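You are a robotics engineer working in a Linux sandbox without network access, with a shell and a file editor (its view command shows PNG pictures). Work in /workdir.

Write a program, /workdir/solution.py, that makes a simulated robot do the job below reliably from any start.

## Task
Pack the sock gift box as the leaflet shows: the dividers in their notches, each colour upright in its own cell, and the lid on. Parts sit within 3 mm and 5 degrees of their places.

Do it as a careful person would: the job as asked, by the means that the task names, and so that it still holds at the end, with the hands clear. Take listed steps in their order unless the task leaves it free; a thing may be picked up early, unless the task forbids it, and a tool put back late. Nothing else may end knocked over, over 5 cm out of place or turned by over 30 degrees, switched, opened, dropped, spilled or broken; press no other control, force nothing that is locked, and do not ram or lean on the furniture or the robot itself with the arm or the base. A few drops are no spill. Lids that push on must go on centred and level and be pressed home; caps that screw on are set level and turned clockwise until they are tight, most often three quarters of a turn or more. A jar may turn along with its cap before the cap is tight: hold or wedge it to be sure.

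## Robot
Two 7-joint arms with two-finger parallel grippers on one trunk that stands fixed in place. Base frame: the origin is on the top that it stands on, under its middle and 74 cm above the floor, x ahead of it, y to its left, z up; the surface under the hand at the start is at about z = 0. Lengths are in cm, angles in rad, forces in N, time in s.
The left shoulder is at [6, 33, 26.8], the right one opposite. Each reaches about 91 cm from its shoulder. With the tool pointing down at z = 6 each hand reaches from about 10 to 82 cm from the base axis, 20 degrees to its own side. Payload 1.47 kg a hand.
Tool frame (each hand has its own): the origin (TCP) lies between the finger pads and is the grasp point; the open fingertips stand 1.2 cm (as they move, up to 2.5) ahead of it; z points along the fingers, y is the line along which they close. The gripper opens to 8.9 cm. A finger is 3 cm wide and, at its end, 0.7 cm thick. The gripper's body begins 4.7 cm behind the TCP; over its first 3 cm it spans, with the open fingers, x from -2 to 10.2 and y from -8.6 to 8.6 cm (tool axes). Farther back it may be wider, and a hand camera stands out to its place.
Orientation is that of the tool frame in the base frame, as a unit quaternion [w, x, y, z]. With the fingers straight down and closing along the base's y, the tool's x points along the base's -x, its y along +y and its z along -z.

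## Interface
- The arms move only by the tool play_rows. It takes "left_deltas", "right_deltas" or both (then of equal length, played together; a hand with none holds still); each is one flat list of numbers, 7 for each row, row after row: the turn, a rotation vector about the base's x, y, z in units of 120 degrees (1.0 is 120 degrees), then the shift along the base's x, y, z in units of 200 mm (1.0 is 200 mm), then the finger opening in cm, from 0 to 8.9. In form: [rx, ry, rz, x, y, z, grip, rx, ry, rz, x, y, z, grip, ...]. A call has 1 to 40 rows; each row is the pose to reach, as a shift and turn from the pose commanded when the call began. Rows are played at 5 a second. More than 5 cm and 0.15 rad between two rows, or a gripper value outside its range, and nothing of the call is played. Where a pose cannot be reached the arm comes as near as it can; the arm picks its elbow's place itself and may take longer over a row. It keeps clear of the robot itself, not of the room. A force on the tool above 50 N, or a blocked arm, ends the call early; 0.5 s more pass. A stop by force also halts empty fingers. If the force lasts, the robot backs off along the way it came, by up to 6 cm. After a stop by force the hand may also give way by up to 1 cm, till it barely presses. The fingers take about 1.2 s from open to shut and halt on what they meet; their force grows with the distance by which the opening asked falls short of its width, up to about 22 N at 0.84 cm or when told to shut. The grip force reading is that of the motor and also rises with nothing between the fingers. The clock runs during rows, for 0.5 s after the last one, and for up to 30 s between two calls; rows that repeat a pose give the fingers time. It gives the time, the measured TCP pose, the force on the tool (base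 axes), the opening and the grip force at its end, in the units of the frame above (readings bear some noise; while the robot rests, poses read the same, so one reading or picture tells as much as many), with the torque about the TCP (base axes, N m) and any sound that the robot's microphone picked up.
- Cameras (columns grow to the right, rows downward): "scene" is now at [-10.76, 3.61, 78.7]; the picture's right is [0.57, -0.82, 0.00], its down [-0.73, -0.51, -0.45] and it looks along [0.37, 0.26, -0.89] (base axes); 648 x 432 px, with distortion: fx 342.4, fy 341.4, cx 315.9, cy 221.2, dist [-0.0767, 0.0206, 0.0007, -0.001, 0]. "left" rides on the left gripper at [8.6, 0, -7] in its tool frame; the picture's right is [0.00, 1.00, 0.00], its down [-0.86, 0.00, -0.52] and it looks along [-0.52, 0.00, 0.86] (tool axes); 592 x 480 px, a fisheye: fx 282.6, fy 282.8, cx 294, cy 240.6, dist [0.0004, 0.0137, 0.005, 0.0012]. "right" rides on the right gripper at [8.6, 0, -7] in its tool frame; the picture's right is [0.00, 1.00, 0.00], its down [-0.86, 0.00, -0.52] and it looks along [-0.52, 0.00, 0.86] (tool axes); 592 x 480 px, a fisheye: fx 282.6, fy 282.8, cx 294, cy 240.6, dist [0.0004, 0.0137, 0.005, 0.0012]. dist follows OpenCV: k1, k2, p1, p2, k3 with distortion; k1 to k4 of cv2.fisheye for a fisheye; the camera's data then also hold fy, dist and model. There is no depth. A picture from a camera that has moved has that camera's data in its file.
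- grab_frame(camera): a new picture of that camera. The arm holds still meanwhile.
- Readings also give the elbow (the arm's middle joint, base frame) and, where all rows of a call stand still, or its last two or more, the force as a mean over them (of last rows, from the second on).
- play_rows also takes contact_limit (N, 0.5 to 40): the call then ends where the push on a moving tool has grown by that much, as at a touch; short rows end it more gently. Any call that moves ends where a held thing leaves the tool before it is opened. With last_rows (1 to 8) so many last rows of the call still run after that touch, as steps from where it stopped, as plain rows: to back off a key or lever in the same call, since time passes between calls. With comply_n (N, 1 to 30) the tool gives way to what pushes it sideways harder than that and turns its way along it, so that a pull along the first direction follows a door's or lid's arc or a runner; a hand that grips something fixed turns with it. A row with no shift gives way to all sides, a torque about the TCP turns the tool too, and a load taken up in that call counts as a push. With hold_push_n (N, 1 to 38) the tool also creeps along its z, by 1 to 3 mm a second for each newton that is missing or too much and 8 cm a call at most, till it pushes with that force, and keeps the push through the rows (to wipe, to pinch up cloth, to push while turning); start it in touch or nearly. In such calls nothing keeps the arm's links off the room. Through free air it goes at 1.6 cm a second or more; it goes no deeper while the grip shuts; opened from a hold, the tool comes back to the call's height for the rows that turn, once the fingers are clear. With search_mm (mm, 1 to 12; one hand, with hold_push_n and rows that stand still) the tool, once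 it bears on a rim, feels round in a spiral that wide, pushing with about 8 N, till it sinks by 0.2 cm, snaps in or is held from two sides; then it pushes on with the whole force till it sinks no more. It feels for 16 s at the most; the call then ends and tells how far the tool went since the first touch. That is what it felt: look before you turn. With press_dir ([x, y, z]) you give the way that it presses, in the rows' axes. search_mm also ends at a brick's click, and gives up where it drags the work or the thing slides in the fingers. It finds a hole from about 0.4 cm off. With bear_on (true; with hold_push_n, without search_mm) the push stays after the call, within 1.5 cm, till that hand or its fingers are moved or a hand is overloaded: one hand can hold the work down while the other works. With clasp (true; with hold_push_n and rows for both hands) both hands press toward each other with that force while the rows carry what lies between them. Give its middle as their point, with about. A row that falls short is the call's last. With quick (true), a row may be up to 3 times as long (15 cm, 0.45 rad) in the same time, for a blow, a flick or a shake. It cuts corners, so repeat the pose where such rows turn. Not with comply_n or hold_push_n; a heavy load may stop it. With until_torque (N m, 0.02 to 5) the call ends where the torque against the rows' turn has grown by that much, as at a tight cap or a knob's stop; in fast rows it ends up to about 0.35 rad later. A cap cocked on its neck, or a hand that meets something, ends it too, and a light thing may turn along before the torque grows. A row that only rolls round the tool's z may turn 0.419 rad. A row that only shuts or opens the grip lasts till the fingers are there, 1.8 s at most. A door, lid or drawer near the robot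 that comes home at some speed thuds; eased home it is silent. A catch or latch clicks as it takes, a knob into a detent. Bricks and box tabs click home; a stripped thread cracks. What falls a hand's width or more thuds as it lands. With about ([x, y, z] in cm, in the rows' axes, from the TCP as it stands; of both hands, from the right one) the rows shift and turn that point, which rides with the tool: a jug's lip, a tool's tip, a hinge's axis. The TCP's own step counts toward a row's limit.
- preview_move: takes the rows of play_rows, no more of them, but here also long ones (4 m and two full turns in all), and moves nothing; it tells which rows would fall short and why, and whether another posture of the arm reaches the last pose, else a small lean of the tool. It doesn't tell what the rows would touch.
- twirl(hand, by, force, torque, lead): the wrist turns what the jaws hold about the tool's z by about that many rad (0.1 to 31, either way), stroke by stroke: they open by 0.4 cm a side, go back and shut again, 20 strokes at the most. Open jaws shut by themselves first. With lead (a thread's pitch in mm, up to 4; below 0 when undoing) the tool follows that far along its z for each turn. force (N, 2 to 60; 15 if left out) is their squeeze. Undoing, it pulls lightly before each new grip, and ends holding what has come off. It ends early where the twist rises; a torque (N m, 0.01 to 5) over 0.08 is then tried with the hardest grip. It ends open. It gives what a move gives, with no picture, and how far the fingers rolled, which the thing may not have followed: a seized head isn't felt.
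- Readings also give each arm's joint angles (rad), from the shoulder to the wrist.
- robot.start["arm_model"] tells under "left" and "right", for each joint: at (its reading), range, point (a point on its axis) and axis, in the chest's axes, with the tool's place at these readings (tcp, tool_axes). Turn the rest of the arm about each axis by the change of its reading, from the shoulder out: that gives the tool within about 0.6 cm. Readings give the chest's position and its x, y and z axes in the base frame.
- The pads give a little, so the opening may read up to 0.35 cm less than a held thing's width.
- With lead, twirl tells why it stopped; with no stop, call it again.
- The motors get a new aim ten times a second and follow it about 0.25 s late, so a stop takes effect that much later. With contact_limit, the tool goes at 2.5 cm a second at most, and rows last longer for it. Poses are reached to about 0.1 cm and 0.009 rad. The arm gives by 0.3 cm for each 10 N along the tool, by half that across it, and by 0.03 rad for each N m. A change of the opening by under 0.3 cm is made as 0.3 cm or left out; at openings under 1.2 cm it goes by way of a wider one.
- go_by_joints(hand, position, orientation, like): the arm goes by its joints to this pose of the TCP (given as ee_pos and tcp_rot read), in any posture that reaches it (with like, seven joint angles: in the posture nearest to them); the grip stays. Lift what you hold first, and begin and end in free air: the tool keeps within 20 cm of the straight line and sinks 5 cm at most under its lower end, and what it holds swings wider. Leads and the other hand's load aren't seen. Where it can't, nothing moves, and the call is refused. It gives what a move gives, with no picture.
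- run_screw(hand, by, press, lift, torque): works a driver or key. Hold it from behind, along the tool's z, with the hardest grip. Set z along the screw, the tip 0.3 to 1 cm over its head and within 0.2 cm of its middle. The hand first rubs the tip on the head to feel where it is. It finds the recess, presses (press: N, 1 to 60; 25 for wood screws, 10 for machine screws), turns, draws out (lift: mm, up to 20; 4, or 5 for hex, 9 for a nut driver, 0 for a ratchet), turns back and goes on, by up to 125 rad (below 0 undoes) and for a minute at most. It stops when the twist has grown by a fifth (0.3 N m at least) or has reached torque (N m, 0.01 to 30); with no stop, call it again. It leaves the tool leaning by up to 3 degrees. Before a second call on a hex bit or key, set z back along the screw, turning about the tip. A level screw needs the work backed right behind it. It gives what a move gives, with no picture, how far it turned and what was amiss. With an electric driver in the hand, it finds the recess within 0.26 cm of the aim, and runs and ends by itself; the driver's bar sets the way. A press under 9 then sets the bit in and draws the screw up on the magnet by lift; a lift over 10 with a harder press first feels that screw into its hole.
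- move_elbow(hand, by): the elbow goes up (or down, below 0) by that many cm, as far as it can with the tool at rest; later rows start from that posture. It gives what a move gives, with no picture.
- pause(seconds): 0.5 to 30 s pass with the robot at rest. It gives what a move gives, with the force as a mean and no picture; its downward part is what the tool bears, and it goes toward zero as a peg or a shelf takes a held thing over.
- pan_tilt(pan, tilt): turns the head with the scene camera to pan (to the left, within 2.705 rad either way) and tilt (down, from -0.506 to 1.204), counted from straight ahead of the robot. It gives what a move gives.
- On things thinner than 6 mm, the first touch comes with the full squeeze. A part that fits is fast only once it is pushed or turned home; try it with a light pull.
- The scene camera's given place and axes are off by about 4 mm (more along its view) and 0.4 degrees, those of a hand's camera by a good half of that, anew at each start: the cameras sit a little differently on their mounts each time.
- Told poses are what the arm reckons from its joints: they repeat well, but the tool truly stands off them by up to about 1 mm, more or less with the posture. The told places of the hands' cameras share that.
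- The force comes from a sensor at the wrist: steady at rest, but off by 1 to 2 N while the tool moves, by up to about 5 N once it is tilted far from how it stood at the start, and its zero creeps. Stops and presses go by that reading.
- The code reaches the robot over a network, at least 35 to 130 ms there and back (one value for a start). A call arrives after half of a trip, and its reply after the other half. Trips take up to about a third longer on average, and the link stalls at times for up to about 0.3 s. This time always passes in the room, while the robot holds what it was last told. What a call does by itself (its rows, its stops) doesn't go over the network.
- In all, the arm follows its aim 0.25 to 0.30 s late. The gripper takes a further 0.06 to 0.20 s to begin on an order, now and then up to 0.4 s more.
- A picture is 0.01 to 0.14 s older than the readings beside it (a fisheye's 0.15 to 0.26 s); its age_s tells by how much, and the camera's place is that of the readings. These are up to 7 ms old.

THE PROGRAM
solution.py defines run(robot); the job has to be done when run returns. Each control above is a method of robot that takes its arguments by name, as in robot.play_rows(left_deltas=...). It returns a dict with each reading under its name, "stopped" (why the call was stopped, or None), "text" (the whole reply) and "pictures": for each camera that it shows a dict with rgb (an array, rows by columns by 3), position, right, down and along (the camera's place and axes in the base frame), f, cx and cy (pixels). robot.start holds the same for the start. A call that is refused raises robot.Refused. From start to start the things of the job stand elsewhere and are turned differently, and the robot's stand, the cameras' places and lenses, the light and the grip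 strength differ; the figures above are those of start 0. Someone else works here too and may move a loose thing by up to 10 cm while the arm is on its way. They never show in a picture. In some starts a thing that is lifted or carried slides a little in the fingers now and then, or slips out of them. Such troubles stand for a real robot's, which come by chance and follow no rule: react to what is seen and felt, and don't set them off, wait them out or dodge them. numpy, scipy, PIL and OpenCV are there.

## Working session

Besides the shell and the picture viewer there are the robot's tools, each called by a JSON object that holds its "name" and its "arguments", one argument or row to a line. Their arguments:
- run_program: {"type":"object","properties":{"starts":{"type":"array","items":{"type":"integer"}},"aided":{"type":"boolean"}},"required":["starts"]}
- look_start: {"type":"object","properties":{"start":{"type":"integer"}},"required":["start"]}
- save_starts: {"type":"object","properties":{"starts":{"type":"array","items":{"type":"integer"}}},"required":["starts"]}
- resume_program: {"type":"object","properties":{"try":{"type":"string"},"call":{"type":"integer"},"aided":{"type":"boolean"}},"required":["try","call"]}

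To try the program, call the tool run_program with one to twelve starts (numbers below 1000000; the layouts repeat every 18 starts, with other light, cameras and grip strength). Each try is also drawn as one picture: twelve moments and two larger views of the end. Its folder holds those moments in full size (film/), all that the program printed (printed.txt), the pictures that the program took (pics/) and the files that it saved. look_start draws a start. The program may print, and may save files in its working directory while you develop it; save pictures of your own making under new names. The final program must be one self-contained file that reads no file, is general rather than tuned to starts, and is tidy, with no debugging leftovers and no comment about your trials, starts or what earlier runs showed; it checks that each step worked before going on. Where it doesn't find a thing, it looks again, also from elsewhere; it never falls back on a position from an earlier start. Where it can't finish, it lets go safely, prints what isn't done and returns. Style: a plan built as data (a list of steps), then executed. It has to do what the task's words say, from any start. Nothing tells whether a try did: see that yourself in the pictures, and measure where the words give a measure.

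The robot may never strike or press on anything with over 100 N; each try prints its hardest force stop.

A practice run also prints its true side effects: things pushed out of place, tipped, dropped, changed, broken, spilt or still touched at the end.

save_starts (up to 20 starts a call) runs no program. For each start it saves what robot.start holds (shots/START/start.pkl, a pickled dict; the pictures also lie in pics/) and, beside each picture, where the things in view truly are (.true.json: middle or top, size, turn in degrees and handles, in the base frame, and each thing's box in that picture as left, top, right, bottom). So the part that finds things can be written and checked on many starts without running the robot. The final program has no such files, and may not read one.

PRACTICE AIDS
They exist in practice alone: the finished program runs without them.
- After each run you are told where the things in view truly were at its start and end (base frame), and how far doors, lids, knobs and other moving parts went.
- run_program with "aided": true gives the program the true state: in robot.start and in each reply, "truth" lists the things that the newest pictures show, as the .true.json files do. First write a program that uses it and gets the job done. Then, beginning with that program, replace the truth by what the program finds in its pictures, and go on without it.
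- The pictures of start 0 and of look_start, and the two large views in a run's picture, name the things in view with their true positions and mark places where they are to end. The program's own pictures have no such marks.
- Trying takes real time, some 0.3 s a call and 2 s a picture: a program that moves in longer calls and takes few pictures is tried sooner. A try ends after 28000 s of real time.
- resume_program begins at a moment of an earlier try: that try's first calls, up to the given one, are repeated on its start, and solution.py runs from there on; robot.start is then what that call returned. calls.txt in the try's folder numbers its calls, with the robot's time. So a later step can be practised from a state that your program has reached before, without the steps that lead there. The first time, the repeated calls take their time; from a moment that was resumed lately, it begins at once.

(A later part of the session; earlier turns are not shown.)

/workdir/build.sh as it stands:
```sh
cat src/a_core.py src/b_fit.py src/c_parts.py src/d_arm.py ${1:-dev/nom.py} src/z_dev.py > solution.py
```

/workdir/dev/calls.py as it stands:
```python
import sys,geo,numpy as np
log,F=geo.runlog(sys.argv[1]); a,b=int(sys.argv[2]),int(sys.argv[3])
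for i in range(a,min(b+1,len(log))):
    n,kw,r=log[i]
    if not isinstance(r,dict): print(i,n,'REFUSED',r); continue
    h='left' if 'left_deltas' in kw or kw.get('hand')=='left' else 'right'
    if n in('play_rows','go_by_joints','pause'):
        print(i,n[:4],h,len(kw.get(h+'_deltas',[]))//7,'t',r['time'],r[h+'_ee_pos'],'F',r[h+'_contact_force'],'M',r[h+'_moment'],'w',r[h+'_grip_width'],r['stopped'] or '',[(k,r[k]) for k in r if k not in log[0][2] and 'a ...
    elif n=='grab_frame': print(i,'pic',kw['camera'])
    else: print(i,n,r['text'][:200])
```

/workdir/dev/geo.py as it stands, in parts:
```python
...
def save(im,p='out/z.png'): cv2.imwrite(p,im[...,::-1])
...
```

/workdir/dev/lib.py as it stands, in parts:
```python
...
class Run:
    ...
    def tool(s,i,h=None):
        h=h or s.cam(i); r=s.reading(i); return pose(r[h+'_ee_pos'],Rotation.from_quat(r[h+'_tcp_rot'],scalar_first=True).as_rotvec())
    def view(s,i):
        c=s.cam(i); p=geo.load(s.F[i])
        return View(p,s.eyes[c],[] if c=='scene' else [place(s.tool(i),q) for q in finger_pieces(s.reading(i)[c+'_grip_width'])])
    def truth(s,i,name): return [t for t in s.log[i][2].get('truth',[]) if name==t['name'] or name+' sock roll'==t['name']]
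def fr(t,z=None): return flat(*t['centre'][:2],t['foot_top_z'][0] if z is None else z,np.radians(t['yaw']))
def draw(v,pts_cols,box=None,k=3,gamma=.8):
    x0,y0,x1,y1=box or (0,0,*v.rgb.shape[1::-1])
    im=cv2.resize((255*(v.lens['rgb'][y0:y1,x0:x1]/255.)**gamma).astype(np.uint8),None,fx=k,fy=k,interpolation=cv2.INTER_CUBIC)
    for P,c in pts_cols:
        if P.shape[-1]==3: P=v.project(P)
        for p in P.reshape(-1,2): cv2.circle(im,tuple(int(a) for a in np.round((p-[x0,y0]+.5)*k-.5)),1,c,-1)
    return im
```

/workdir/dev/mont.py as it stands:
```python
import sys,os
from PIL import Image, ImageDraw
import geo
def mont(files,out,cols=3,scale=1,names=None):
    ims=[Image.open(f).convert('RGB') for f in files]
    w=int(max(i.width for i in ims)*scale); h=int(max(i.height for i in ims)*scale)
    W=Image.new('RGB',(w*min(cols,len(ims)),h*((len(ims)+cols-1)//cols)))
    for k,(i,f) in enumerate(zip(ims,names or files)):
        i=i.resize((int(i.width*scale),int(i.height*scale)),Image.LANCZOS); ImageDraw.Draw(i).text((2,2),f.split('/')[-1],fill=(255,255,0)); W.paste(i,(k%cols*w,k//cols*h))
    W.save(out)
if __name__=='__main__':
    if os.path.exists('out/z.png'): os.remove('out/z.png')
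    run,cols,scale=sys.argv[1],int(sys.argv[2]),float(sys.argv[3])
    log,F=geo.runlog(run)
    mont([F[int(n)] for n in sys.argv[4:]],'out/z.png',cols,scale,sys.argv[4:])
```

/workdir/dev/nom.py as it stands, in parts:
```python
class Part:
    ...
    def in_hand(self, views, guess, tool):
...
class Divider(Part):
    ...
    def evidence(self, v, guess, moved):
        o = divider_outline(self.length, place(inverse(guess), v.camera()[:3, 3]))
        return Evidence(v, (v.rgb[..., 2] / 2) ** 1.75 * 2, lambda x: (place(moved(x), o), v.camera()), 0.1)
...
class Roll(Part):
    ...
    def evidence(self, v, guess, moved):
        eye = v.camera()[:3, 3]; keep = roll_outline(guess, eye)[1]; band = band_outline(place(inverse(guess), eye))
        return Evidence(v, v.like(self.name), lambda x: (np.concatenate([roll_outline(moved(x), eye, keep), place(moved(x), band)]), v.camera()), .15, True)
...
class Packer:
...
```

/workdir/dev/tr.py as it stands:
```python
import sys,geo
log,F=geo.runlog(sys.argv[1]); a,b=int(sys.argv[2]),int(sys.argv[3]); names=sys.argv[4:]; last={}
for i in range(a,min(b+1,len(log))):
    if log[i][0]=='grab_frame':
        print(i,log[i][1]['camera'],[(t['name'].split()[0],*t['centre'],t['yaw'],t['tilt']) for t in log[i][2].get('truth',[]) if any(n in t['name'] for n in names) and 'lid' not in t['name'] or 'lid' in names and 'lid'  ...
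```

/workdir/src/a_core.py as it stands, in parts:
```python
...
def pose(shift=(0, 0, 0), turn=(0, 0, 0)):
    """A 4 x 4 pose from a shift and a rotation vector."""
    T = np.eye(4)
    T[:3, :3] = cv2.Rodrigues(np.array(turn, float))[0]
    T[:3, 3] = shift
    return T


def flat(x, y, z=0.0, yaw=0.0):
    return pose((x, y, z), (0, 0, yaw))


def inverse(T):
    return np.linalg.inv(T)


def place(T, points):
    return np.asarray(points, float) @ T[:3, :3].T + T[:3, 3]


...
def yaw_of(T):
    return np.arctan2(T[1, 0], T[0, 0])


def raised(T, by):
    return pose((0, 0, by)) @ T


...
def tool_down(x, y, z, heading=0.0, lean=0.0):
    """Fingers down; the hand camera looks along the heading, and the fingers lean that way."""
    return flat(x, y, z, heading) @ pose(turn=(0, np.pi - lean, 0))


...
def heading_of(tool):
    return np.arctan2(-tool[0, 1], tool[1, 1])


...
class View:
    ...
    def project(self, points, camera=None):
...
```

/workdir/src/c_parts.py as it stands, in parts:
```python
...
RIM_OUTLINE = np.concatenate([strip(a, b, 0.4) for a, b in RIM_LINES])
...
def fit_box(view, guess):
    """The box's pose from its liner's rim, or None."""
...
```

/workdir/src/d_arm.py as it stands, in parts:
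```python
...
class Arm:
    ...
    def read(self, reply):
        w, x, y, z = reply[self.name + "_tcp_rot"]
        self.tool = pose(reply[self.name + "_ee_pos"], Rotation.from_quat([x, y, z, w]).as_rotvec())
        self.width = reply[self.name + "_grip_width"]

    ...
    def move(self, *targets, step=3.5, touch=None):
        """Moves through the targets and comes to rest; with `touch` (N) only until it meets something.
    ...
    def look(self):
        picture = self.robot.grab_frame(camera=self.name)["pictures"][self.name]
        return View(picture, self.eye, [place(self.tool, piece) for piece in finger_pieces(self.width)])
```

{"name": "run_program", "arguments": {
  "starts": [0,1,2,3],
  "aided": true
}}

```text
start 0: the program ran to its end; ended at 263 s after 150 calls; force stops 0; side effects: wj red socks is still touched; picture: runs/010_start0/film.png
truly, at the start (base frame, cm): sock box middle [24.7, 30.0, 2.2], turned -92.0 degrees; long divider middle [22.4, 62.0, 3.1], turned -57.0 degrees; short divider middle [13.9, 56.4, 3.1], turned -57.0 degrees; short divider middle [16.7, 58.3, 3.1], turned -57.0 degrees; short divider middle [19.6, 60.1, 3.1], turned -57.0 degrees; red sock roll middle [33.8, -7.6, 3.1], turned -63.0 degrees; orange sock roll middle [18.1, -6.3, 3.1], turned -25.0 degrees; yellow sock roll middle [38.0, 1.1, 3.1], turned 19.0 degrees; green sock roll middle [11.6, 21.7, 3.1], turned 77.0 degrees; white sock roll middle [26.2, 11.9, 3.1], turned 93.0 degrees; blue sock roll middle [39.0, 12.3, 3.1], turned 144.0 degrees; pink sock roll middle [16.8, 4.1, 3.1], turned 166.0 degrees; purple sock roll middle [25.2, 3.9, 3.1], turned -109.0 degrees; sock box lid middle [40.7, 31.1, 3.2], turned -89.0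 degrees; leaflet middle [61.7, 34.1, 13.3], turned -87.0 degrees; taped stock carton middle [58.0, -21.0, 6.5], turned -88.0 degrees
truly, at the end (base frame, cm): sock box middle [24.8, 29.6, 2.2], turned -92.0 degrees; long divider middle [24.8, 29.6, 2.3], turned -92.0 degrees; short divider middle [25.1, 35.4, 2.3], turned 178.0 degrees; short divider middle [24.5, 23.8, 2.3], turned -2.0 degrees; short divider middle [24.9, 29.7, 2.3], turned 177.0 degrees; red sock roll middle [28.0, 37.8, 3.5], turned -35.0 degrees; yellow sock roll middle [38.0, 1.1, 3.1], turned 19.0 degrees; green sock roll middle [11.6, 21.7, 3.1], turned 77.0 degrees; white sock roll middle [26.2, 11.9, 3.1], turned 93.0 degrees; blue sock roll middle [39.0, 12.3, 3.1], turned 144.0 degrees; pink sock roll middle [16.8, 4.1, 3.1], turned 166.0 degrees; purple sock roll middle [25.2, 3.9, 3.1], turned -109.0 degrees; sock box lid middle [40.7, 31.1, 3.2], turned -89.0 degrees; slotted block middle [18.1, 59.1, 1.2], turned -57.0 degrees; leaflet middle [61.7, 34.1, 13.3], turned -87.0 degrees
  ]), 0)
99 short divider left cost 0.1 
110   in hand [ 0.07 -0.02 -0.07] [0.19 0.13] [1.   0.63] ('err', ([-0.09,  0.04,  0.12]), 0, 0.3)
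115   check 0.09 [ 0.03 -0.02] (([-0.12, -0.02,  0.  ]), 0)
119 preview fails left [49.17 -0.96  6.5   0.96  0.   -0.26] [22.69  0.25  6.9   1.02  0.   -0.26] left hand would fall short: row 6, 7, 8, 9 (row 6: joint 1 at its end (1 is at the shoulder); short by 11.9 cm and 0.122 rad; another posture of the arm reaches the last pose)
120 preview fails left [49.17 -0.96  6.5  -2.18 -0.    0.26] [22.69  0.25  6.9  -1.6  -0.    0.26] left hand would fall short: row 5, 6, 7, 8, 9, 10 (row 5: joint 1, 7 at its end (1 is at the shoulder); short by 6.0 cm and 1.553 rad; another posture of the arm reaches the last pose)
121 preview fails left [49.17 -0.96  6.5   0.7  -0.   -0.26] [22.69  0.25  6.9   0.5  -0.   -0.26] left hand would fall short: row 6, 7, 8, 9 (row 6: joint 1 at its end (1 is at the shoulder); short by 10.1 cm and 0.122 rad; another posture of the arm reaches the last pose)
122 preview fails left [49.17 -0.96  6.5   0.44 -0.   -0.26] [22.69  0.25  6.9   0.5   0.   -0.26] left hand would fall short: row 6, 7, 8, 9 (row 6: joint 1 at its end (1 is at the shoulder); short by 8.2 cm and 0.105 rad; another posture of the arm reaches the last pose)
123 preview fails left [49.17 -0.96  6.5  -2.44  0.    0.26] [22.69  0.25  6.9  -1.6   0.    0.26] left hand would fall short: row 6, 7, 8, 9, 10, 11 (row 6: joint 1, 7 at its end (1 is at the shoulder); short by 4.5 cm and 1.361 rad; another posture of the arm reaches the last pose)
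124 red right cost 4.2 
133   in hand [ 0.4   0.   -0.54] [ 3.91 -0.01] [0.23] ('err', ([0.1 , 0.55, 0.67]), 0, 3.9)
135   in hand [0.05 0.01 0.01] [-0.36 -0.  ] [0.23] ('err', ([-0.03,  0.12,  0.08]), 0, 0.4)
137   stopped 4.28 (0, 0) [ 0.03 -0.04]
138   in hand [0.02 0.02 0.04] [-1.06 -0.  ] [0.26] ('err', ([0.15, 0.6 , 0.43]), 4, 1.4)
140   stopped 0.68 (0.3, 0) [ 0.32 -0.03]
141   in hand [-0.2   0.03  0.18] [-2.93 -0.01] [0.18] ('err', ([0.04, 0.23, 0.35]), 3, 2.9)
143   stopped 0.40 (-0.3, 0) [-0.27 -0.01]
144   in hand [ 0.08  0.02 -0.12] [ 2.4  -0.02] [0.23] ('err', ([0.1 , 0.46, 0.15]), 1, 2.7)
146   stopped 0.57 (0, 0.3) [-0.02  0.26]
147   in hand [-0.05 -0.01  0.07] [-1.06  0.  ] [0.17] ('err', ([0.08, 0.39, 0.19]), 2, 1.1)
149   stopped 0.46 (0, -0.3) [ 0.01 -0.33]
150   in hand [ 0.12 -0.01 -0.11] [-0.03  0.01] [0.2] ('err', ([0.15, 0.46, 0.19]), 1, 0.1)
cpu 9.916648825 calls 151

start 1: the program ran to its end; ended at 140 s after 90 calls; force stops 0; side effects: wj short divider is still touched; picture: runs/010_start1/film.png
truly, at the start (base frame, cm): sock box middle [26.8, 31.5, 2.2], turned -91.0 degrees; long divider middle [27.1, 57.1, 3.1], turned -115.0 degrees; short divider middle [17.9, 61.4, 3.1], turned -115.0 degrees; short divider middle [21.0, 60.0, 3.1], turned -115.0 degrees; short divider middle [24.1, 58.6, 3.1], turned -115.0 degrees; red sock roll middle [33.0, -8.9, 3.1], turned -94.0 degrees; orange sock roll middle [20.0, -5.8, 3.1], turned -44.0 degrees; yellow sock roll middle [38.2, -0.3, 3.1], turned -9.0 degrees; green sock roll middle [18.9, 12.7, 3.1], turned 27.0 degrees; white sock roll middle [30.0, 11.9, 3.1], turned 106.0 degrees; blue sock roll middle [46.9, 13.5, 3.1], turned 145.0 degrees;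 pink sock roll middle [10.8, 3.6, 3.1], turned -171.0 degrees; purple sock roll middle [28.7, 3.5, 3.1], turned -104.0 degrees; sock box lid middle [43.3, 34.2, 3.2], turned -97.0 degrees; taped stock carton middle [58.0, -21.0, 6.5], turned -88.0 degrees; slotted block middle [22.5, 59.3, 1.2], turned -115.0 degrees
truly, at the end (base frame, cm): sock box middle [26.8, 31.4, 2.2], turned -91.0 degrees; long divider middle [26.8, 31.4, 2.3], turned -91.0 degrees; short divider middle [17.9, 61.4, 3.1], turned -115.0 degrees; short divider middle [21.0, 60.0, 3.1], turned -115.0 degrees; short divider middle [27.3, 25.4, 6.1], turned 179.0 degrees; red sock roll middle [33.0, -8.9, 3.1], turned -94.0 degrees; orange sock roll middle [20.0, -5.8, 3.1], turned -44.0 degrees; yellow sock roll middle [38.2, -0.3, 3.1], turned -9.0 degrees; green sock roll middle [18.9, 12.7, 3.1], turned 27.0 degrees; white sock roll middle [30.0, 11.9, 3.1], turned 106.0 degrees; blue sock roll middle [46.9, 13.5, 3.1], turned 145.0 degrees; pink sock roll middle [10.8, 3.6, 3.1], turned -171.0 degrees; purple sock roll middle [28.7, 3.5, 3.1], turned -104.0 degrees; sock box lid middle [43.3, 34.2, 3.2], turned -97.0 degrees; slotted block middle [22.5, 59.3, 1.2], turned -115.0 degrees; taped stock carton middle [58.0, -21.0, 6.5], turned -88.0 degrees
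31 long divider left cost 0.1 
42   in hand [ 0.03 -0.02  0.06] [-0.21  0.37] [1.   0.79] ('err', ([ 0.  , -0.15, -0.03]), 0, 0.3)
47   check -0.07 [ 0.03 -0.02] (([-0.04, -0.09,  0.  ]), 0)
50 preview fails left [34.03  0.97  5.7   0.16 -0.    0.  ] [24.69 -0.31  4.9   0.29  0.    0.  ] left hand would fall short: row 8 (row 8: the arm would meet the other arm; short by 6.1 cm and 0.0 rad; another posture of the arm reaches the last pose)
51 short divider left cost 1.0 
62   in hand [-0.    0.03  0.03] [ 0.13 -0.05] [1.   0.59] ('err', ([-0.24,  0.03, -0.03]), 0, 0.3)
64   stopped 3.64 (0, 0) [-0.04  0.01]
66   in hand [-0.12  0.06  0.1 ] [-0.62 -0.03] [0.88 0.62] ('err', ([-0.04,  0.08, -0.13]), 0, 0.7)
68   stopped 3.64 (0.12, 0) [ 0.05 -0.03]
70   in hand [-0.09 -0.   -0.06] [ 1.   -0.05] [0.   0.68] ('err', ([-0.03,  0.12, -0.13]), 0, 0.6)
72   stopped 3.69 (-0.12, 0) [-0.19  0.02]
74   in hand [0.09 0.04 0.05] [-0.51 -0.02] [0.88 0.64] ('err', ([-0.1 ,  0.08, -0.12]), 1, 0.6)
76   stopped 3.68 (0.25, 0) [ 0.22 -0.02]
78   in hand [0.03 0.04 0.04] [ 0.13 -0.08] [0.62 0.64] ('err', ([-0.05,  0.15, -0.17]), 0, 0.2)
80   stopped 3.76 (-0.25, 0) [-0.31  0.09]
82   in hand [-0.03  0.02  0.01] [ 0.25 -0.22] [0.5 0.7] ('err', ([-0.11,  0.21, -0.27]), 0, 0.3)
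84   stopped 3.64 (0.4, 0) [ 0.34 -0.04]
86   in hand [-0.02 -0.01 -0.04] [ 0.43 -0.14] [0.5  0.67] ('err', ([-0.07,  0.22, -0.24]), 1, 0.4)
88   stopped 3.60 (-0.4, 0) [-0.47 -0.06]
90   in hand [0.03 0.   0.04] [-0.13 -0.17] [0.62 0.67] ('err', ([-0.15,  0.23, -0.22]), 1, 0.3)
cpu 5.431079498 calls 91

start 2: the program ran to its end; ended at 271 s after 139 calls; force stops 0; side effects: none; picture: runs/010_start2/film.png
truly, at the start (base frame, cm): sock box middle [22.9, 26.6, 2.2], turned -79.0 degrees; long divider middle [37.7, 56.5, 3.1], turned -90.0 degrees; short divider middle [27.5, 56.5, 3.1], turned -90.0 degrees; short divider middle [30.9, 56.5, 3.1], turned -90.0 degrees; short divider middle [34.3, 56.5, 3.1], turned -90.0 degrees; red sock roll middle [39.7, -10.8, 3.1], turned -104.0 degrees; orange sock roll middle [25.5, -13.0, 3.1], turned -80.0 degrees; yellow sock roll middle [40.3, -2.3, 3.1], turned 14.0 degrees; green sock roll middle [16.9, 8.9, 3.1], turned 74.0 degrees; white sock roll middle [30.4, 7.5, 3.1], turned 98.0 degrees; blue sock roll middle [38.8, 6.5, 3.1], turned 161.0 degrees; pink sock roll middle [11.8, -1.2, 3.1], turned -153.0 degrees; purple sock roll middle [23.6, -4.4, 3.1], turned -151.0 degrees; sock box lid middle [42.3, 26.2, 3.2], turned -93.0 degrees; leaflet middle [62.4, 25.0, 13.3], turned -90.0 degrees; slotted block middle [32.6, 56.5, 1.2], turned -90.0 degrees
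truly, at the end (base frame, cm): sock box middle [22.9, 26.6, 2.2], turned -79.0 degrees; long divider middle [22.9, 26.6, 2.3], turned -79.0 degrees; short divider middle [22.9, 26.6, 2.3], turned -169.0 degrees; short divider middle [29.1, 56.1, 2.5], turned -90.0 degrees; short divider middle [24.1, 20.9, 2.3], turned -169.0 degrees; red sock roll middle [39.7, -10.8, 3.1], turned -104.0 degrees; orange sock roll middle [25.5, -13.0, 3.1], turned -80.0 degrees; yellow sock roll middle [40.3, -2.3, 3.1], turned 14.0 degrees; green sock roll middle [16.9, 8.9, 3.1], turned 74.0 degrees; white sock roll middle [30.4, 7.5, 3.1], turned 98.0 degrees; blue sock roll middle [38.8, 6.5, 3.1], turned 161.0 degrees; pink sock roll middle [11.8, -1.2, 3.1], turned -153.0 degrees; purple sock roll middle [23.6, -4.4, 3.1], turned -151.0 degrees; sock box lid middle [42.3, 26.2, 3.2], turned -93.0 degrees; leaflet middle [62.4, 25.0, 13.3], turned -90.0 degrees; slotted block middle [32.1, 56.5, 1.2], turned -90.0 degrees
33 long divider left cost 1.5 
45   in hand [-0.04 -0.06  0.04] [0.05 0.07] [1.   0.72] ('err', ([-0.05,  0.09, -0.05]), 0, 0.2)
50   check -0.03 [-0.01  0.  ] (([0.06, 0.02, 0.  ]), 0)
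53 short divider left cost 0.0 
60 TROUBLE short divider lift stopped in row 7 (left hand): the held thing left the tool; the commanded pose is now the measured one stopped in row 7 (left hand): the held thing left the tool; the commanded pose is now the measured one [] None
68 short divider left cost 0.0 
79   in hand [ 0.05 -0.06  0.07] [-0.19 -0.11] [1.   0.62] ('err', ([ 0.01,  0.02, -0.07]), 0, 0.2)
84   check -0.06 [0.06 0.01] (([-0.06,  0.01,  0.  ]), 0)
88 short divider left cost 0.0 
99   in hand [-0.08  0.02 -0.01] [0.36 0.08] [1.   0.73] ('err', ([ 0.04, -0.04, -0.09]), 0, 0.3)
104   check -0.04 [-0.   -0.02] (([0.06, 0.07, 0.  ]), 0)
113 TROUBLE short divider the left arm was stopped on its way None ['left hand out of reach, approached as far as the arm can'] None
122 TROUBLE short divider the left arm was stopped on its way None ['left hand out of reach, approached as far as the arm can'] None
131 TROUBLE short divider the left arm was stopped on its way None ['left hand out of reach, approached as far as the arm can'] None
140 TROUBLE short divider the left arm was stopped on its way None ['left hand out of reach, approached as far as the arm can'] None
cpu 11.321066084 calls 140

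start 3: the program ran to its end; ended at 305 s after 199 calls; force stops 0; side effects: none; picture: runs/010_start3/film.png
truly, at the start (base frame, cm): sock box middle [23.2, 15.5, 2.2], turned -95.0 degrees; long divider middle [35.5, 44.6, 3.1], turned -92.0 degrees; short divider middle [25.3, 44.9, 3.1], turned -92.0 degrees; short divider middle [28.7, 44.8, 3.1], turned -92.0 degrees; short divider middle [32.1, 44.7, 3.1], turned -92.0 degrees; red sock roll middle [37.0, -20.8, 3.1], turned -75.0 degrees; orange sock roll middle [9.0, -8.1, 3.1], turned -51.0 degrees; yellow sock roll middle [40.1, -12.5, 3.1], turned 22.0 degrees; green sock roll middle [21.1, -2.5, 3.1], turned 43.0 degrees; white sock roll middle [29.9, -1.4, 3.1], turned 96.0 degrees; blue sock roll middle [42.1, -1.3, 3.1], turned 170.0 degrees; pink sock roll middle [21.3, -12.9, 3.1], turned 169.0 degrees; purple sock roll middle [30.0, -12.8, 3.1], turned -115.0 degrees; sock box lid middle [40.4, 17.7, 3.2], turned -91.0 degrees; leaflet middle [60.6, 12.4, 13.3], turned -90.0 degrees; slotted block middle [30.4, 44.7, 1.2], turned -92.0 degrees
truly, at the end (base frame, cm): sock box middle [23.3, 15.5, 2.2], turned -95.0 degrees; long divider middle [23.3, 15.5, 2.3], turned -95.0 degrees; short divider middle [23.8, 21.3, 2.3], turned 175.0 degrees; short divider middle [22.7, 9.7, 2.3], turned -5.0 degrees; short divider middle [23.3, 15.5, 2.3], turned 175.0 degrees; red sock roll middle [27.0, 23.9, 3.5], turned -139.0 degrees; orange sock roll middle [26.4, 18.0, 3.5], turned -86.0 degrees; yellow sock roll middle [40.1, -12.5, 3.1], turned 22.0 degrees; green sock roll middle [21.1, -2.5, 3.1], turned 43.0 degrees; white sock roll middle [29.9, -1.4,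 3.1], turned 96.0 degrees; blue sock roll middle [42.1, -1.3, 3.1], turned 170.0 degrees; pink sock roll middle [21.3, -12.9, 3.1], turned 169.0 degrees; purple sock roll middle [30.0, -12.8, 3.1], turned -115.0 degrees; sock box lid middle [40.4, 17.7, 3.2], turned -91.0 degrees; slotted block middle [30.4, 44.7, 1.2], turned -92.0 degrees; leaflet middle [60.6, 12.4, 13.3], turned -90.0 degrees
.5  -0.79  0.    0.  ] [49.44  1.16  6.9  -3.08 -0.    0.  ] right hand would fall short: row 5, 6, 7, 8, 9, 10 (row 5: the arm would meet the robot's body; short by 1.3 cm and 1.065 rad; another posture of the arm reaches the last pose)
193 preview fails right [39.12  0.53  6.5  -0.79  0.    0.  ] [49.44  1.16  6.9  -5.43  0.    0.  ] right hand would fall short: row 5, 6, 7, 8, 9, 10 (row 5: the arm would meet the robot's body; short by 1.3 cm and 1.065 rad; another posture of the arm reaches the last pose)
194 preview fails right [39.12  0.53  6.5  -0.27  0.    0.  ] [49.44  1.16  6.9  -3.34  0.    0.  ] right hand would fall short: row 6, 7, 10, 11 (row 6: the arm would meet the robot's body; short by 0.4 cm and 0.454 rad; another posture of the arm reaches the last pose)
195 preview fails right [39.12  0.53  6.5  -1.32  0.    0.  ] [49.44  1.16  6.9  -2.82 -0.    0.  ] right hand would fall short: row 5, 6, 7, 8 (row 5: the arm would meet the robot's body; short by 0.9 cm and 0.611 rad; another posture of the arm reaches the last pose)
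196 preview fails right [39.12  0.53  6.5  -0.53  0.    0.  ] [26.91  1.19  6.5  -0.93  0.    0.  ] right hand would fall short: row 5, 6, 11 (row 5: the arm would meet the robot's body; short by 1.0 cm and 0.838 rad; another posture of the arm reaches the last pose)
197 preview fails right [39.12  0.53  6.5  -0.79  0.    0.  ] [26.91  1.19  6.5  -3.02  0.    0.  ] right hand would fall short: row 5, 6, 7, 8, 9, 10 (row 5: the arm would meet the robot's body; short by 1.3 cm and 1.065 rad; another posture of the arm reaches the last pose)
198 preview fails right [39.12  0.53  6.5  -1.05  0.    0.  ] [26.91  1.19  6.5  -0.93  0.   -0.  ] right hand would fall short: row 6, 7, 8, 9, 10, 11 (row 6: the arm would meet the robot's body; short by 0.4 cm and 0.332 rad; another posture of the arm reaches the last pose)
199 preview fails right [39.12  0.53  6.5  -0.79  0.    0.  ] [26.91  1.19  6.5  -0.41  0.    0.  ] right hand would fall short: row 5, 6, 7, 8, 11 (row 5: the arm would meet the robot's body; short by 1.3 cm and 1.065 rad; another posture of the arm reaches the last pose)
200 preview fails right [39.12  0.53  6.5  -0.27  0.    0.  ] [26.91  1.19  6.5  -3.02  0.    0.  ] right hand would fall short: row 6, 7, 10, 11, 12, 13 (row 6: the arm would meet the robot's body; short by 0.4 cm and 0.454 rad; another posture of the arm reaches the last pose)
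200 TROUBLE yellow no way None [] None
cpu 19.594777955 calls 200
```

```bash
cd /workdir && cd dev && cd .. && python dev/calls.py 10_1 50 66; python dev/tr.py 10_1 44 90 short box | cut -c1-330; python dev/mont.py 10_1 3 0.9 53 56 60 61 64 65
```

```text
50 preview_move every row is in reach
51 play left 14 t 101.8 [22.81, 55.83, 11.18] F [0.0, 0.1, 0.1] M [0.0, 0.0, 0.01] w 2.28  
52 pic left
53 play left 3 t 103.0 [22.75, 55.79, 10.24] F [0.0, -0.1, 0.0] M [0.03, 0.01, 0.0] w 2.28  
54 play left 11 t 105.8 [22.76, 55.78, 5.71] F [-0.1, -0.1, 0.2] M [0.03, -0.01, 0.01] w 2.28  
55 pic left
56 play left 3 t 107.7 [22.76, 55.78, 5.71] F [0.1, -0.2, 0.1] M [0.04, 0.01, 0.01] w 0.26  
57 play left 11 t 110.5 [22.72, 55.75, 13.48] F [0.2, 0.0, -0.1] M [0.02, 0.04, 0.0] w 0.26  
58 play left 16 t 114.3 [23.79, 25.67, 9.53] F [0.2, 0.0, 0.0] M [0.01, 0.04, 0.01] w 0.26  
59 pic left
60 play right 6 t 116.2 [33.64, 4.61, 15.99] F [0.0, 0.2, 0.1] M [-0.03, 0.0, 0.0] w 0.0  
61 pic right
62 play left 3 t 117.6 [23.81, 25.66, 9.37] F [0.1, 0.1, 0.1] M [0.01, 0.02, 0.01] w 0.26  
63 play left 29 t 119.5 [23.83, 25.66, 8.58] F [0.1, -0.1, -0.1] M [0.03, 0.02, 0.01] w 0.26 stopped in row 7 (left hand): the force on the tool changed by as much as was asked; the commanded pose now lies on the row's line, as far along as the tool got [('stopped in row 7 (left hand)', "the force on the tool changed by as much as was asked; the commanded pose now lies on the row's line, as far along as the tool got")]
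64 pic left
65 pic right
66 play left 5 t 121.4 [23.55, 25.6, 8.89] F [0.4, 0.0, -0.2] M [0.01, 0.06, 0.0] w 0.26  
46 left [('sock', 26.8, 31.5, 2.2, -91.0, 0), ('short', 17.9, 61.4, 3.1, -115.0, 0), ('short', 21.0, 60.0, 3.1, -115.0, 0), ('short', 24.1, 58.6, 3.1, -115.0, 0)]
48 left [('sock', 26.8, 31.5, 2.2, -91.0, 0), ('short', 17.9, 61.4, 3.1, -115.0, 0), ('short', 21.0, 60.0, 3.1, -115.0, 0), ('short', 24.1, 58.6, 3.1, -115.0, 0)]
52 left [('sock', 26.8, 31.5, 2.2, -91.0, 0), ('short', 17.9, 61.4, 3.1, -115.0, 0), ('short', 21.0, 60.0, 3.1, -115.0, 0), ('short', 24.1, 58.6, 3.1, -115.0, 0)]
55 left [('sock', 26.8, 31.5, 2.2, -91.0, 0), ('short', 17.9, 61.4, 3.1, -115.0, 0), ('short', 21.0, 60.0, 3.1, -115.0, 0), ('short', 24.1, 58.6, 3.1, -115.0, 0)]
59 left [('sock', 26.8, 31.5, 2.2, -91.0, 0), ('short', 17.9, 61.4, 3.1, -115.0, 0), ('short', 21.0, 60.0, 3.1, -115.0, 0), ('short', 26.9, 25.6, 6.9, 179.0, 0)]
61 right [('sock', 26.8, 31.5, 2.2, -91.0, 0), ('short', 17.9, 61.4, 3.1, -115.0, 0), ('short', 21.0, 60.0, 3.1, -115.0, 0), ('short', 26.9, 25.6, 7.0, 179.0, 0)]
64 left [('sock', 26.8, 31.5, 2.2, -91.0, 0), ('short', 17.9, 61.4, 3.1, -115.0, 0), ('short', 21.0, 60.0, 3.1, -115.0, 0), ('short', 26.9, 25.6, 6.0, 179.0, 0)]
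65 right [('sock', 26.8, 31.5, 2.2, -91.0, 0), ('short', 17.9, 61.4, 3.1, -115.0, 0), ('short', 21.0, 60.0, 3.1, -115.0, 0), ('short', 26.9, 25.6, 6.0, 179.0, 0)]
68 left [('sock', 26.8, 31.4, 2.2, -91.0, 0), ('short', 17.9, 61.4, 3.1, -115.0, 0), ('short', 21.0, 60.0, 3.1, -115.0, 0), ('short', 26.7, 25.5, 6.1, 179.0, 0)]
69 right [('sock', 26.8, 31.4, 2.2, -91.0, 0), ('short', 17.9, 61.4, 3.1, -115.0, 0), ('short', 21.0, 60.0, 3.1, -115.0, 0), ('short', 26.7, 25.5, 6.1, 179.0, 0)]
72 left [('sock', 26.8, 31.4, 2.2, -91.0, 0), ('short', 17.9, 61.4, 3.1, -115.0, 0), ('short', 21.0, 60.0, 3.1, -115.0, 0), ('short', 26.9, 25.5, 6.1, 178.0, 1)]
73 right [('sock', 26.8, 31.4, 2.2, -91.0, 0), ('short', 17.9, 61.4, 3.1, -115.0, 0), ('short', 21.0, 60.0, 3.1, -115.0, 0), ('short', 26.9, 25.5, 6.1, 178.0, 1)]
76 left [('sock', 26.8, 31.4, 2.2, -91.0, 0), ('short', 17.9, 61.4, 3.1, -115.0, 0), ('short', 21.0, 60.0, 3.1, -115.0, 0), ('short', 26.5, 25.5, 6.1, 179.0, 0)]
77 right [('sock', 26.8, 31.4, 2.2, -91.0, 0), ('short', 17.9, 61.4, 3.1, -115.0, 0), ('short', 21.0, 60.0, 3.1, -115.0, 0), ('short', 26.5, 25.5, 6.1, 179.0, 0)]
80 left [('sock', 26.8, 31.4, 2.2, -91.0, 0), ('short', 17.9, 61.4, 3.1, -115.0, 0), ('short', 21.0, 60.0, 3.1, -115.0, 0), ('short', 27.1, 25.3, 6.3, 178.0, 0)]
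81 right [('sock', 26.8, 31.4, 2.2, -91.0, 0), ('short', 17.9, 61.4, 3.1, -115.0, 0), ('short', 21.0, 60.0, 3.1, -115.0, 0), ('short', 27.1, 25.3, 6.3, 178.0, 0)]
84 left [('sock', 26.8, 31.4, 2.2, -91.0, 0), ('short', 17.9, 61.4, 3.1, -115.0, 0), ('short', 21.0, 60.0, 3.1, -115.0, 0), ('short', 26.4, 25.4, 6.2, 179.0, 1)]
85 right [('sock', 26.8, 31.4, 2.2, -91.0, 0), ('short', 17.9, 61.4, 3.1, -115.0, 0), ('short', 21.0, 60.0, 3.1, -115.0, 0), ('short', 26.4, 25.4, 6.2, 179.0, 1)]
88 left [('sock', 26.8, 31.4, 2.2, -91.0, 0), ('short', 17.9, 61.4, 3.1, -115.0, 0), ('short', 21.0, 60.0, 3.1, -115.0, 0), ('short', 27.3, 25.4, 6.1, 179.0, 1)]
89 right [('sock', 26.8, 31.4, 2.2, -91.0, 0), ('short', 17.9, 61.4, 3.1, -115.0, 0), ('short', 21.0, 60.0, 3.1, -115.0, 0), ('short', 27.3, 25.4, 6.1, 179.0, 1)]
90 left [('sock', 26.8, 31.4, 2.2, -91.0, 0), ('short', 17.9, 61.4, 3.1, -115.0, 0), ('short', 21.0, 60.0, 3.1, -115.0, 0), ('short', 27.3, 25.4, 6.1, 179.0, 1)]Traceback (most recent call last):
  File "/workdir/dev/mont.py", line 15, in <module>
    mont([F[int(n)] for n in sys.argv[4:]],'out/z.png',cols,scale,sys.argv[4:])
          ~^^^^^^^^
KeyError: 53
```

View /workdir/out/z.png

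```text
The path /workdir/out/z.png does not exist. Please provide a valid path.
```

```bash
cd /workdir && cat > dev/q.py <<'E'
exec(open('dev/lib.py').read())
R=Run('10_1'); ims=[]
for i in 59,64:
    v=R.view(i); B=fit_box(v,fr(R.truth(i,'sock box')[0])); print(B[:2,3],np.degrees(yaw_of(B)), (B@flat(5.8,0))[:2,3], R.tool(i)[:3,3], np.degrees(heading_of(R.tool(i))))
    ims.append(draw(v,[],(190,150,400,400),3))
for i in 65,:
    v=R.view(i); c=v.project(np.array([26.9,25.6,5.])).astype(int); ims.append(draw(v,[],(max(0,c[0]-80),c[1]-125,max(0,c[0]-80)+160,c[1]+125),3))
geo.save(np.hstack(ims))
E
python dev/q.py
```

```text
[26.782 31.437] -91.01912772499328 [26.679 25.638] [23.79 25.67  9.53] -1.1458728126395314
[26.801 31.393] -91.05189840666245 [26.695 25.594] [23.83 25.66  8.58] -1.1457628381751042
```

View /workdir/out/z.png

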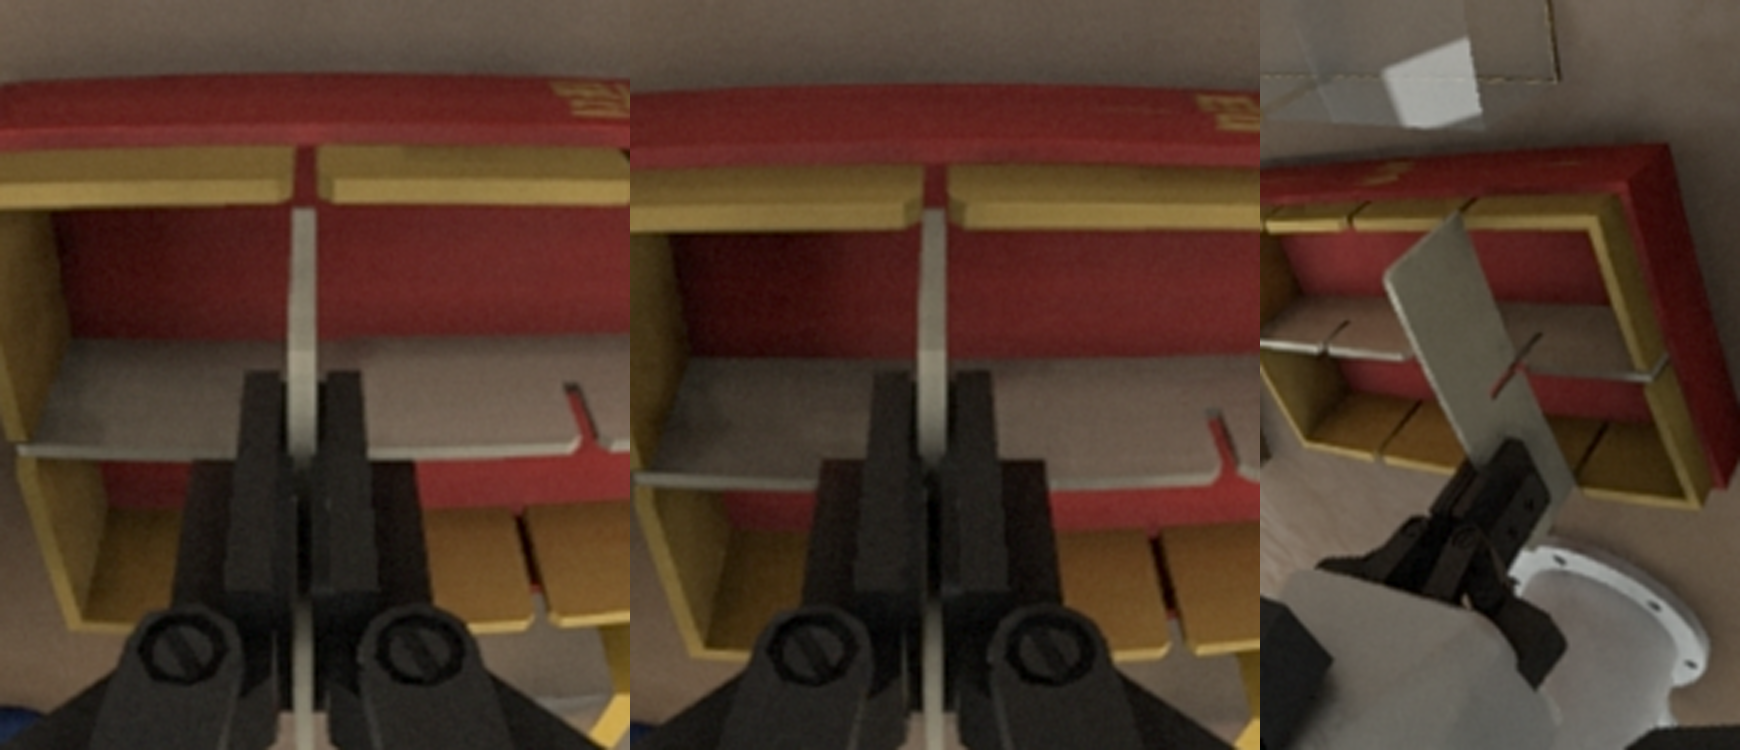

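```bash
cd /workdir && sed -n 58,70p runs/010_start1/calls.txt; cat > dev/exp2.py <<'E'
def run(robot):
    p=Packer(robot,[]); L,R=p.arms; L.opening=0
    A=L.aim
    def press(U):
        for dz in (.1,0,-.1,-.2,-.3):
            L.move(raised(U,dz)); r=robot.pause(seconds=.5)
            print(dz,L.tool[:3,3],r['left_contact_force'],r['left_moment'])
            if abs(r['left_contact_force'][2])>7: break
    press(A); L.look(); R.look()
    L.move(raised(A,.5))
    for dy in (.06,.12):
        print('dy',dy); U=pose((0,dy,0))@A; L.move(raised(U,.5)); press(U);L.move(raised(U,.5))
E
cat dev/nom.py dev/exp2.py > /tmp/e.py; sh build.sh /tmp/e.py
```

```text
58 114.3 s play_rows
59 114.4 s grab_frame
60 116.2 s play_rows
61 116.2 s grab_frame
62 117.6 s play_rows
63 119.5 s play_rows
64 119.6 s grab_frame
65 119.7 s grab_frame
66 121.4 s play_rows
67 122.7 s play_rows
68 122.7 s grab_frame
69 122.8 s grab_frame
70 124.5 s play_rows
```

{"name": "resume_program", "arguments": {
  "try": "runs/010_start1",
  "call": 63,
  "aided": true
}}

```text
start 1: the program ran to its end; ended at 159 s after 37 calls; force stops 0; side effects: wj short divider is still touched; picture: runs/011_start1/film.png
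truly, at the start (base frame, cm): sock box middle [26.8, 31.5, 2.2], turned -91.0 degrees; long divider middle [27.1, 57.1, 3.1], turned -115.0 degrees; short divider middle [17.9, 61.4, 3.1], turned -115.0 degrees; short divider middle [21.0, 60.0, 3.1], turned -115.0 degrees; short divider middle [24.1, 58.6, 3.1], turned -115.0 degrees; red sock roll middle [33.0, -8.9, 3.1], turned -94.0 degrees; orange sock roll middle [20.0, -5.8, 3.1], turned -44.0 degrees; yellow sock roll middle [38.2, -0.3, 3.1], turned -9.0 degrees; green sock roll middle [18.9, 12.7, 3.1], turned 27.0 degrees; white sock roll middle [30.0, 11.9, 3.1], turned 106.0 degrees; blue sock roll middle [46.9, 13.5, 3.1], turned 145.0 degrees; pink sock roll middle [10.8, 3.6, 3.1], turned -171.0 degrees; purple sock roll middle [28.7, 3.5, 3.1], turned -104.0 degrees; sock box lid middle [43.3, 34.2, 3.2], turned -97.0 degrees; taped stock carton middle [58.0, -21.0, 6.5], turned -88.0 degrees; slotted block middle [22.5, 59.3, 1.2], turned -115.0 degrees
truly, at the end (base frame, cm): sock box middle [26.8, 31.5, 2.2], turned -91.0 degrees; long divider middle [26.8, 31.5, 2.3], turned -91.0 degrees; short divider middle [17.9, 61.4, 3.1], turned -115.0 degrees; short divider middle [21.0, 60.0, 3.1], turned -115.0 degrees; short divider middle [26.9, 25.7, 6.5], turned 179.0 degrees; red sock roll middle [33.0, -8.9, 3.1], turned -94.0 degrees; orange sock roll middle [20.0, -5.8, 3.1], turned -44.0 degrees; yellow sock roll middle [38.2, -0.3, 3.1], turned -9.0 degrees; green sock roll middle [18.9, 12.7, 3.1], turned 27.0 degrees; white sock roll middle [30.0, 11.9, 3.1], turned 106.0 degrees; blue sock roll middle [46.9, 13.5, 3.1], turned 145.0 degrees; pink sock roll middle [10.8, 3.6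, 3.1], turned -171.0 degrees; purple sock roll middle [28.7, 3.5, 3.1], turned -104.0 degrees; sock box lid middle [43.3, 34.2, 3.2], turned -97.0 degrees; slotted block middle [22.5, 59.3, 1.2], turned -115.0 degrees; taped stock carton middle [58.0, -21.0, 6.5], turned -88.0 degrees
0.1 [23.81 25.66  8.67] [0.3, 0.0, -0.1] [0.01, 0.05, 0.01]
0 [23.81 25.68  8.55] [0.3, -0.1, 0.0] [0.03, 0.04, 0.0]
-0.1 [23.83 25.67  8.47] [0.2, 0.0, 0.0] [0.02, 0.02, 0.0]
-0.2 [23.81 25.66  8.34] [0.4, -0.2, 0.0] [0.05, 0.06, 0.01]
-0.3 [23.82 25.69  8.25] [0.2, -0.2, 0.1] [0.05, 0.04, 0.01]
dy 0.06
0.1 [23.75 25.76  8.65] [0.1, -0.4, 0.2] [0.03, 0.03, 0.01]
0 [23.77 25.76  8.56] [0.3, -0.6, 0.2] [0.0, 0.05, 0.02]
-0.1 [23.76 25.76  8.46] [0.1, -0.2, 0.1] [0.03, 0.02, 0.01]
-0.2 [23.77 25.75  8.37] [0.2, -0.1, -0.1] [0.02, 0.03, 0.01]
-0.3 [23.78 25.75  8.23] [0.2, 0.0, 0.1] [0.01, 0.05, 0.01]
dy 0.12
0.1 [23.86 25.78  8.65] [0.2, -0.6, -0.1] [0.04, 0.05, 0.02]
0 [23.86 25.79  8.54] [0.3, -0.4, 0.0] [0.04, 0.06, 0.01]
-0.1 [23.85 25.75  8.42] [0.2, -0.2, 0.4] [0.03, 0.05, 0.0]
-0.2 [23.85 25.75  8.42] [0.2, -0.2, 0.3] [0.03, 0.04, 0.0]
-0.3 [23.85 25.77  8.31] [0.3, -0.3, 0.2] [0.06, 0.06, 0.0]
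cpu 0.630880977 calls 38
```

```bash
cd /workdir && cat > dev/q.py <<'E'
exec(open('dev/lib.py').read())
R=Run('10_1'); ims=[]
p=Divider('short',None,11.9)
for i,j in (59,61),:
    v,w=R.view(i),R.view(j); tool=R.tool(i); g=tool@inverse(tool_down(-2.9,0,4.5))
    B=fit_box(v,fr(R.truth(i,'sock box')[0])); B2=fit_box(w,B); print(B[:3,3],B2[:3,3],np.degrees([yaw_of(B),yaw_of(B2)]))
    for V in [v],[v,w],[w]:
        P,x,q=p.in_hand(V,g,tool); print(x,q,P[:3,3])
    P,x,q=p.in_hand([v,w],g,tool)
    e=p.evidence(v,P,lambda x:P); ims.append(draw(v,[(e.model(0)[0][:,0],(0,255,255)),(place(B,RIM_OUTLINE[:,0]),(255,0,255))],(245,180,345,300),7))
    e=p.evidence(w,P,lambda x:P); c=w.project(place(P,2*Z)).astype(int);  ims.append(draw(w,[(e.model(0)[0][:,0],(0,255,255)),(place(B,RIM_OUTLINE[:,0]),(255,0,255))],(c[0]-60,c[1]-70,c[0]+60,c[1]+50),7))
geo.save(np.hstack(ims))
E
python dev/q.py
```

```text
[26.782 31.437  0.   ] [26.882 31.421  0.   ] [-91.019 -91.027]
[ 0.031 -0.     0.023 -0.002  0.   ] [1.] [26.649 25.612  5.001]
[ 0.014  0.018  0.041  0.    -0.001] [1.    0.606] [26.656 25.633  4.977]
[-0.237 -0.003 -0.021  0.011 -0.003] [0.739] [26.86  25.613  5.008]
```

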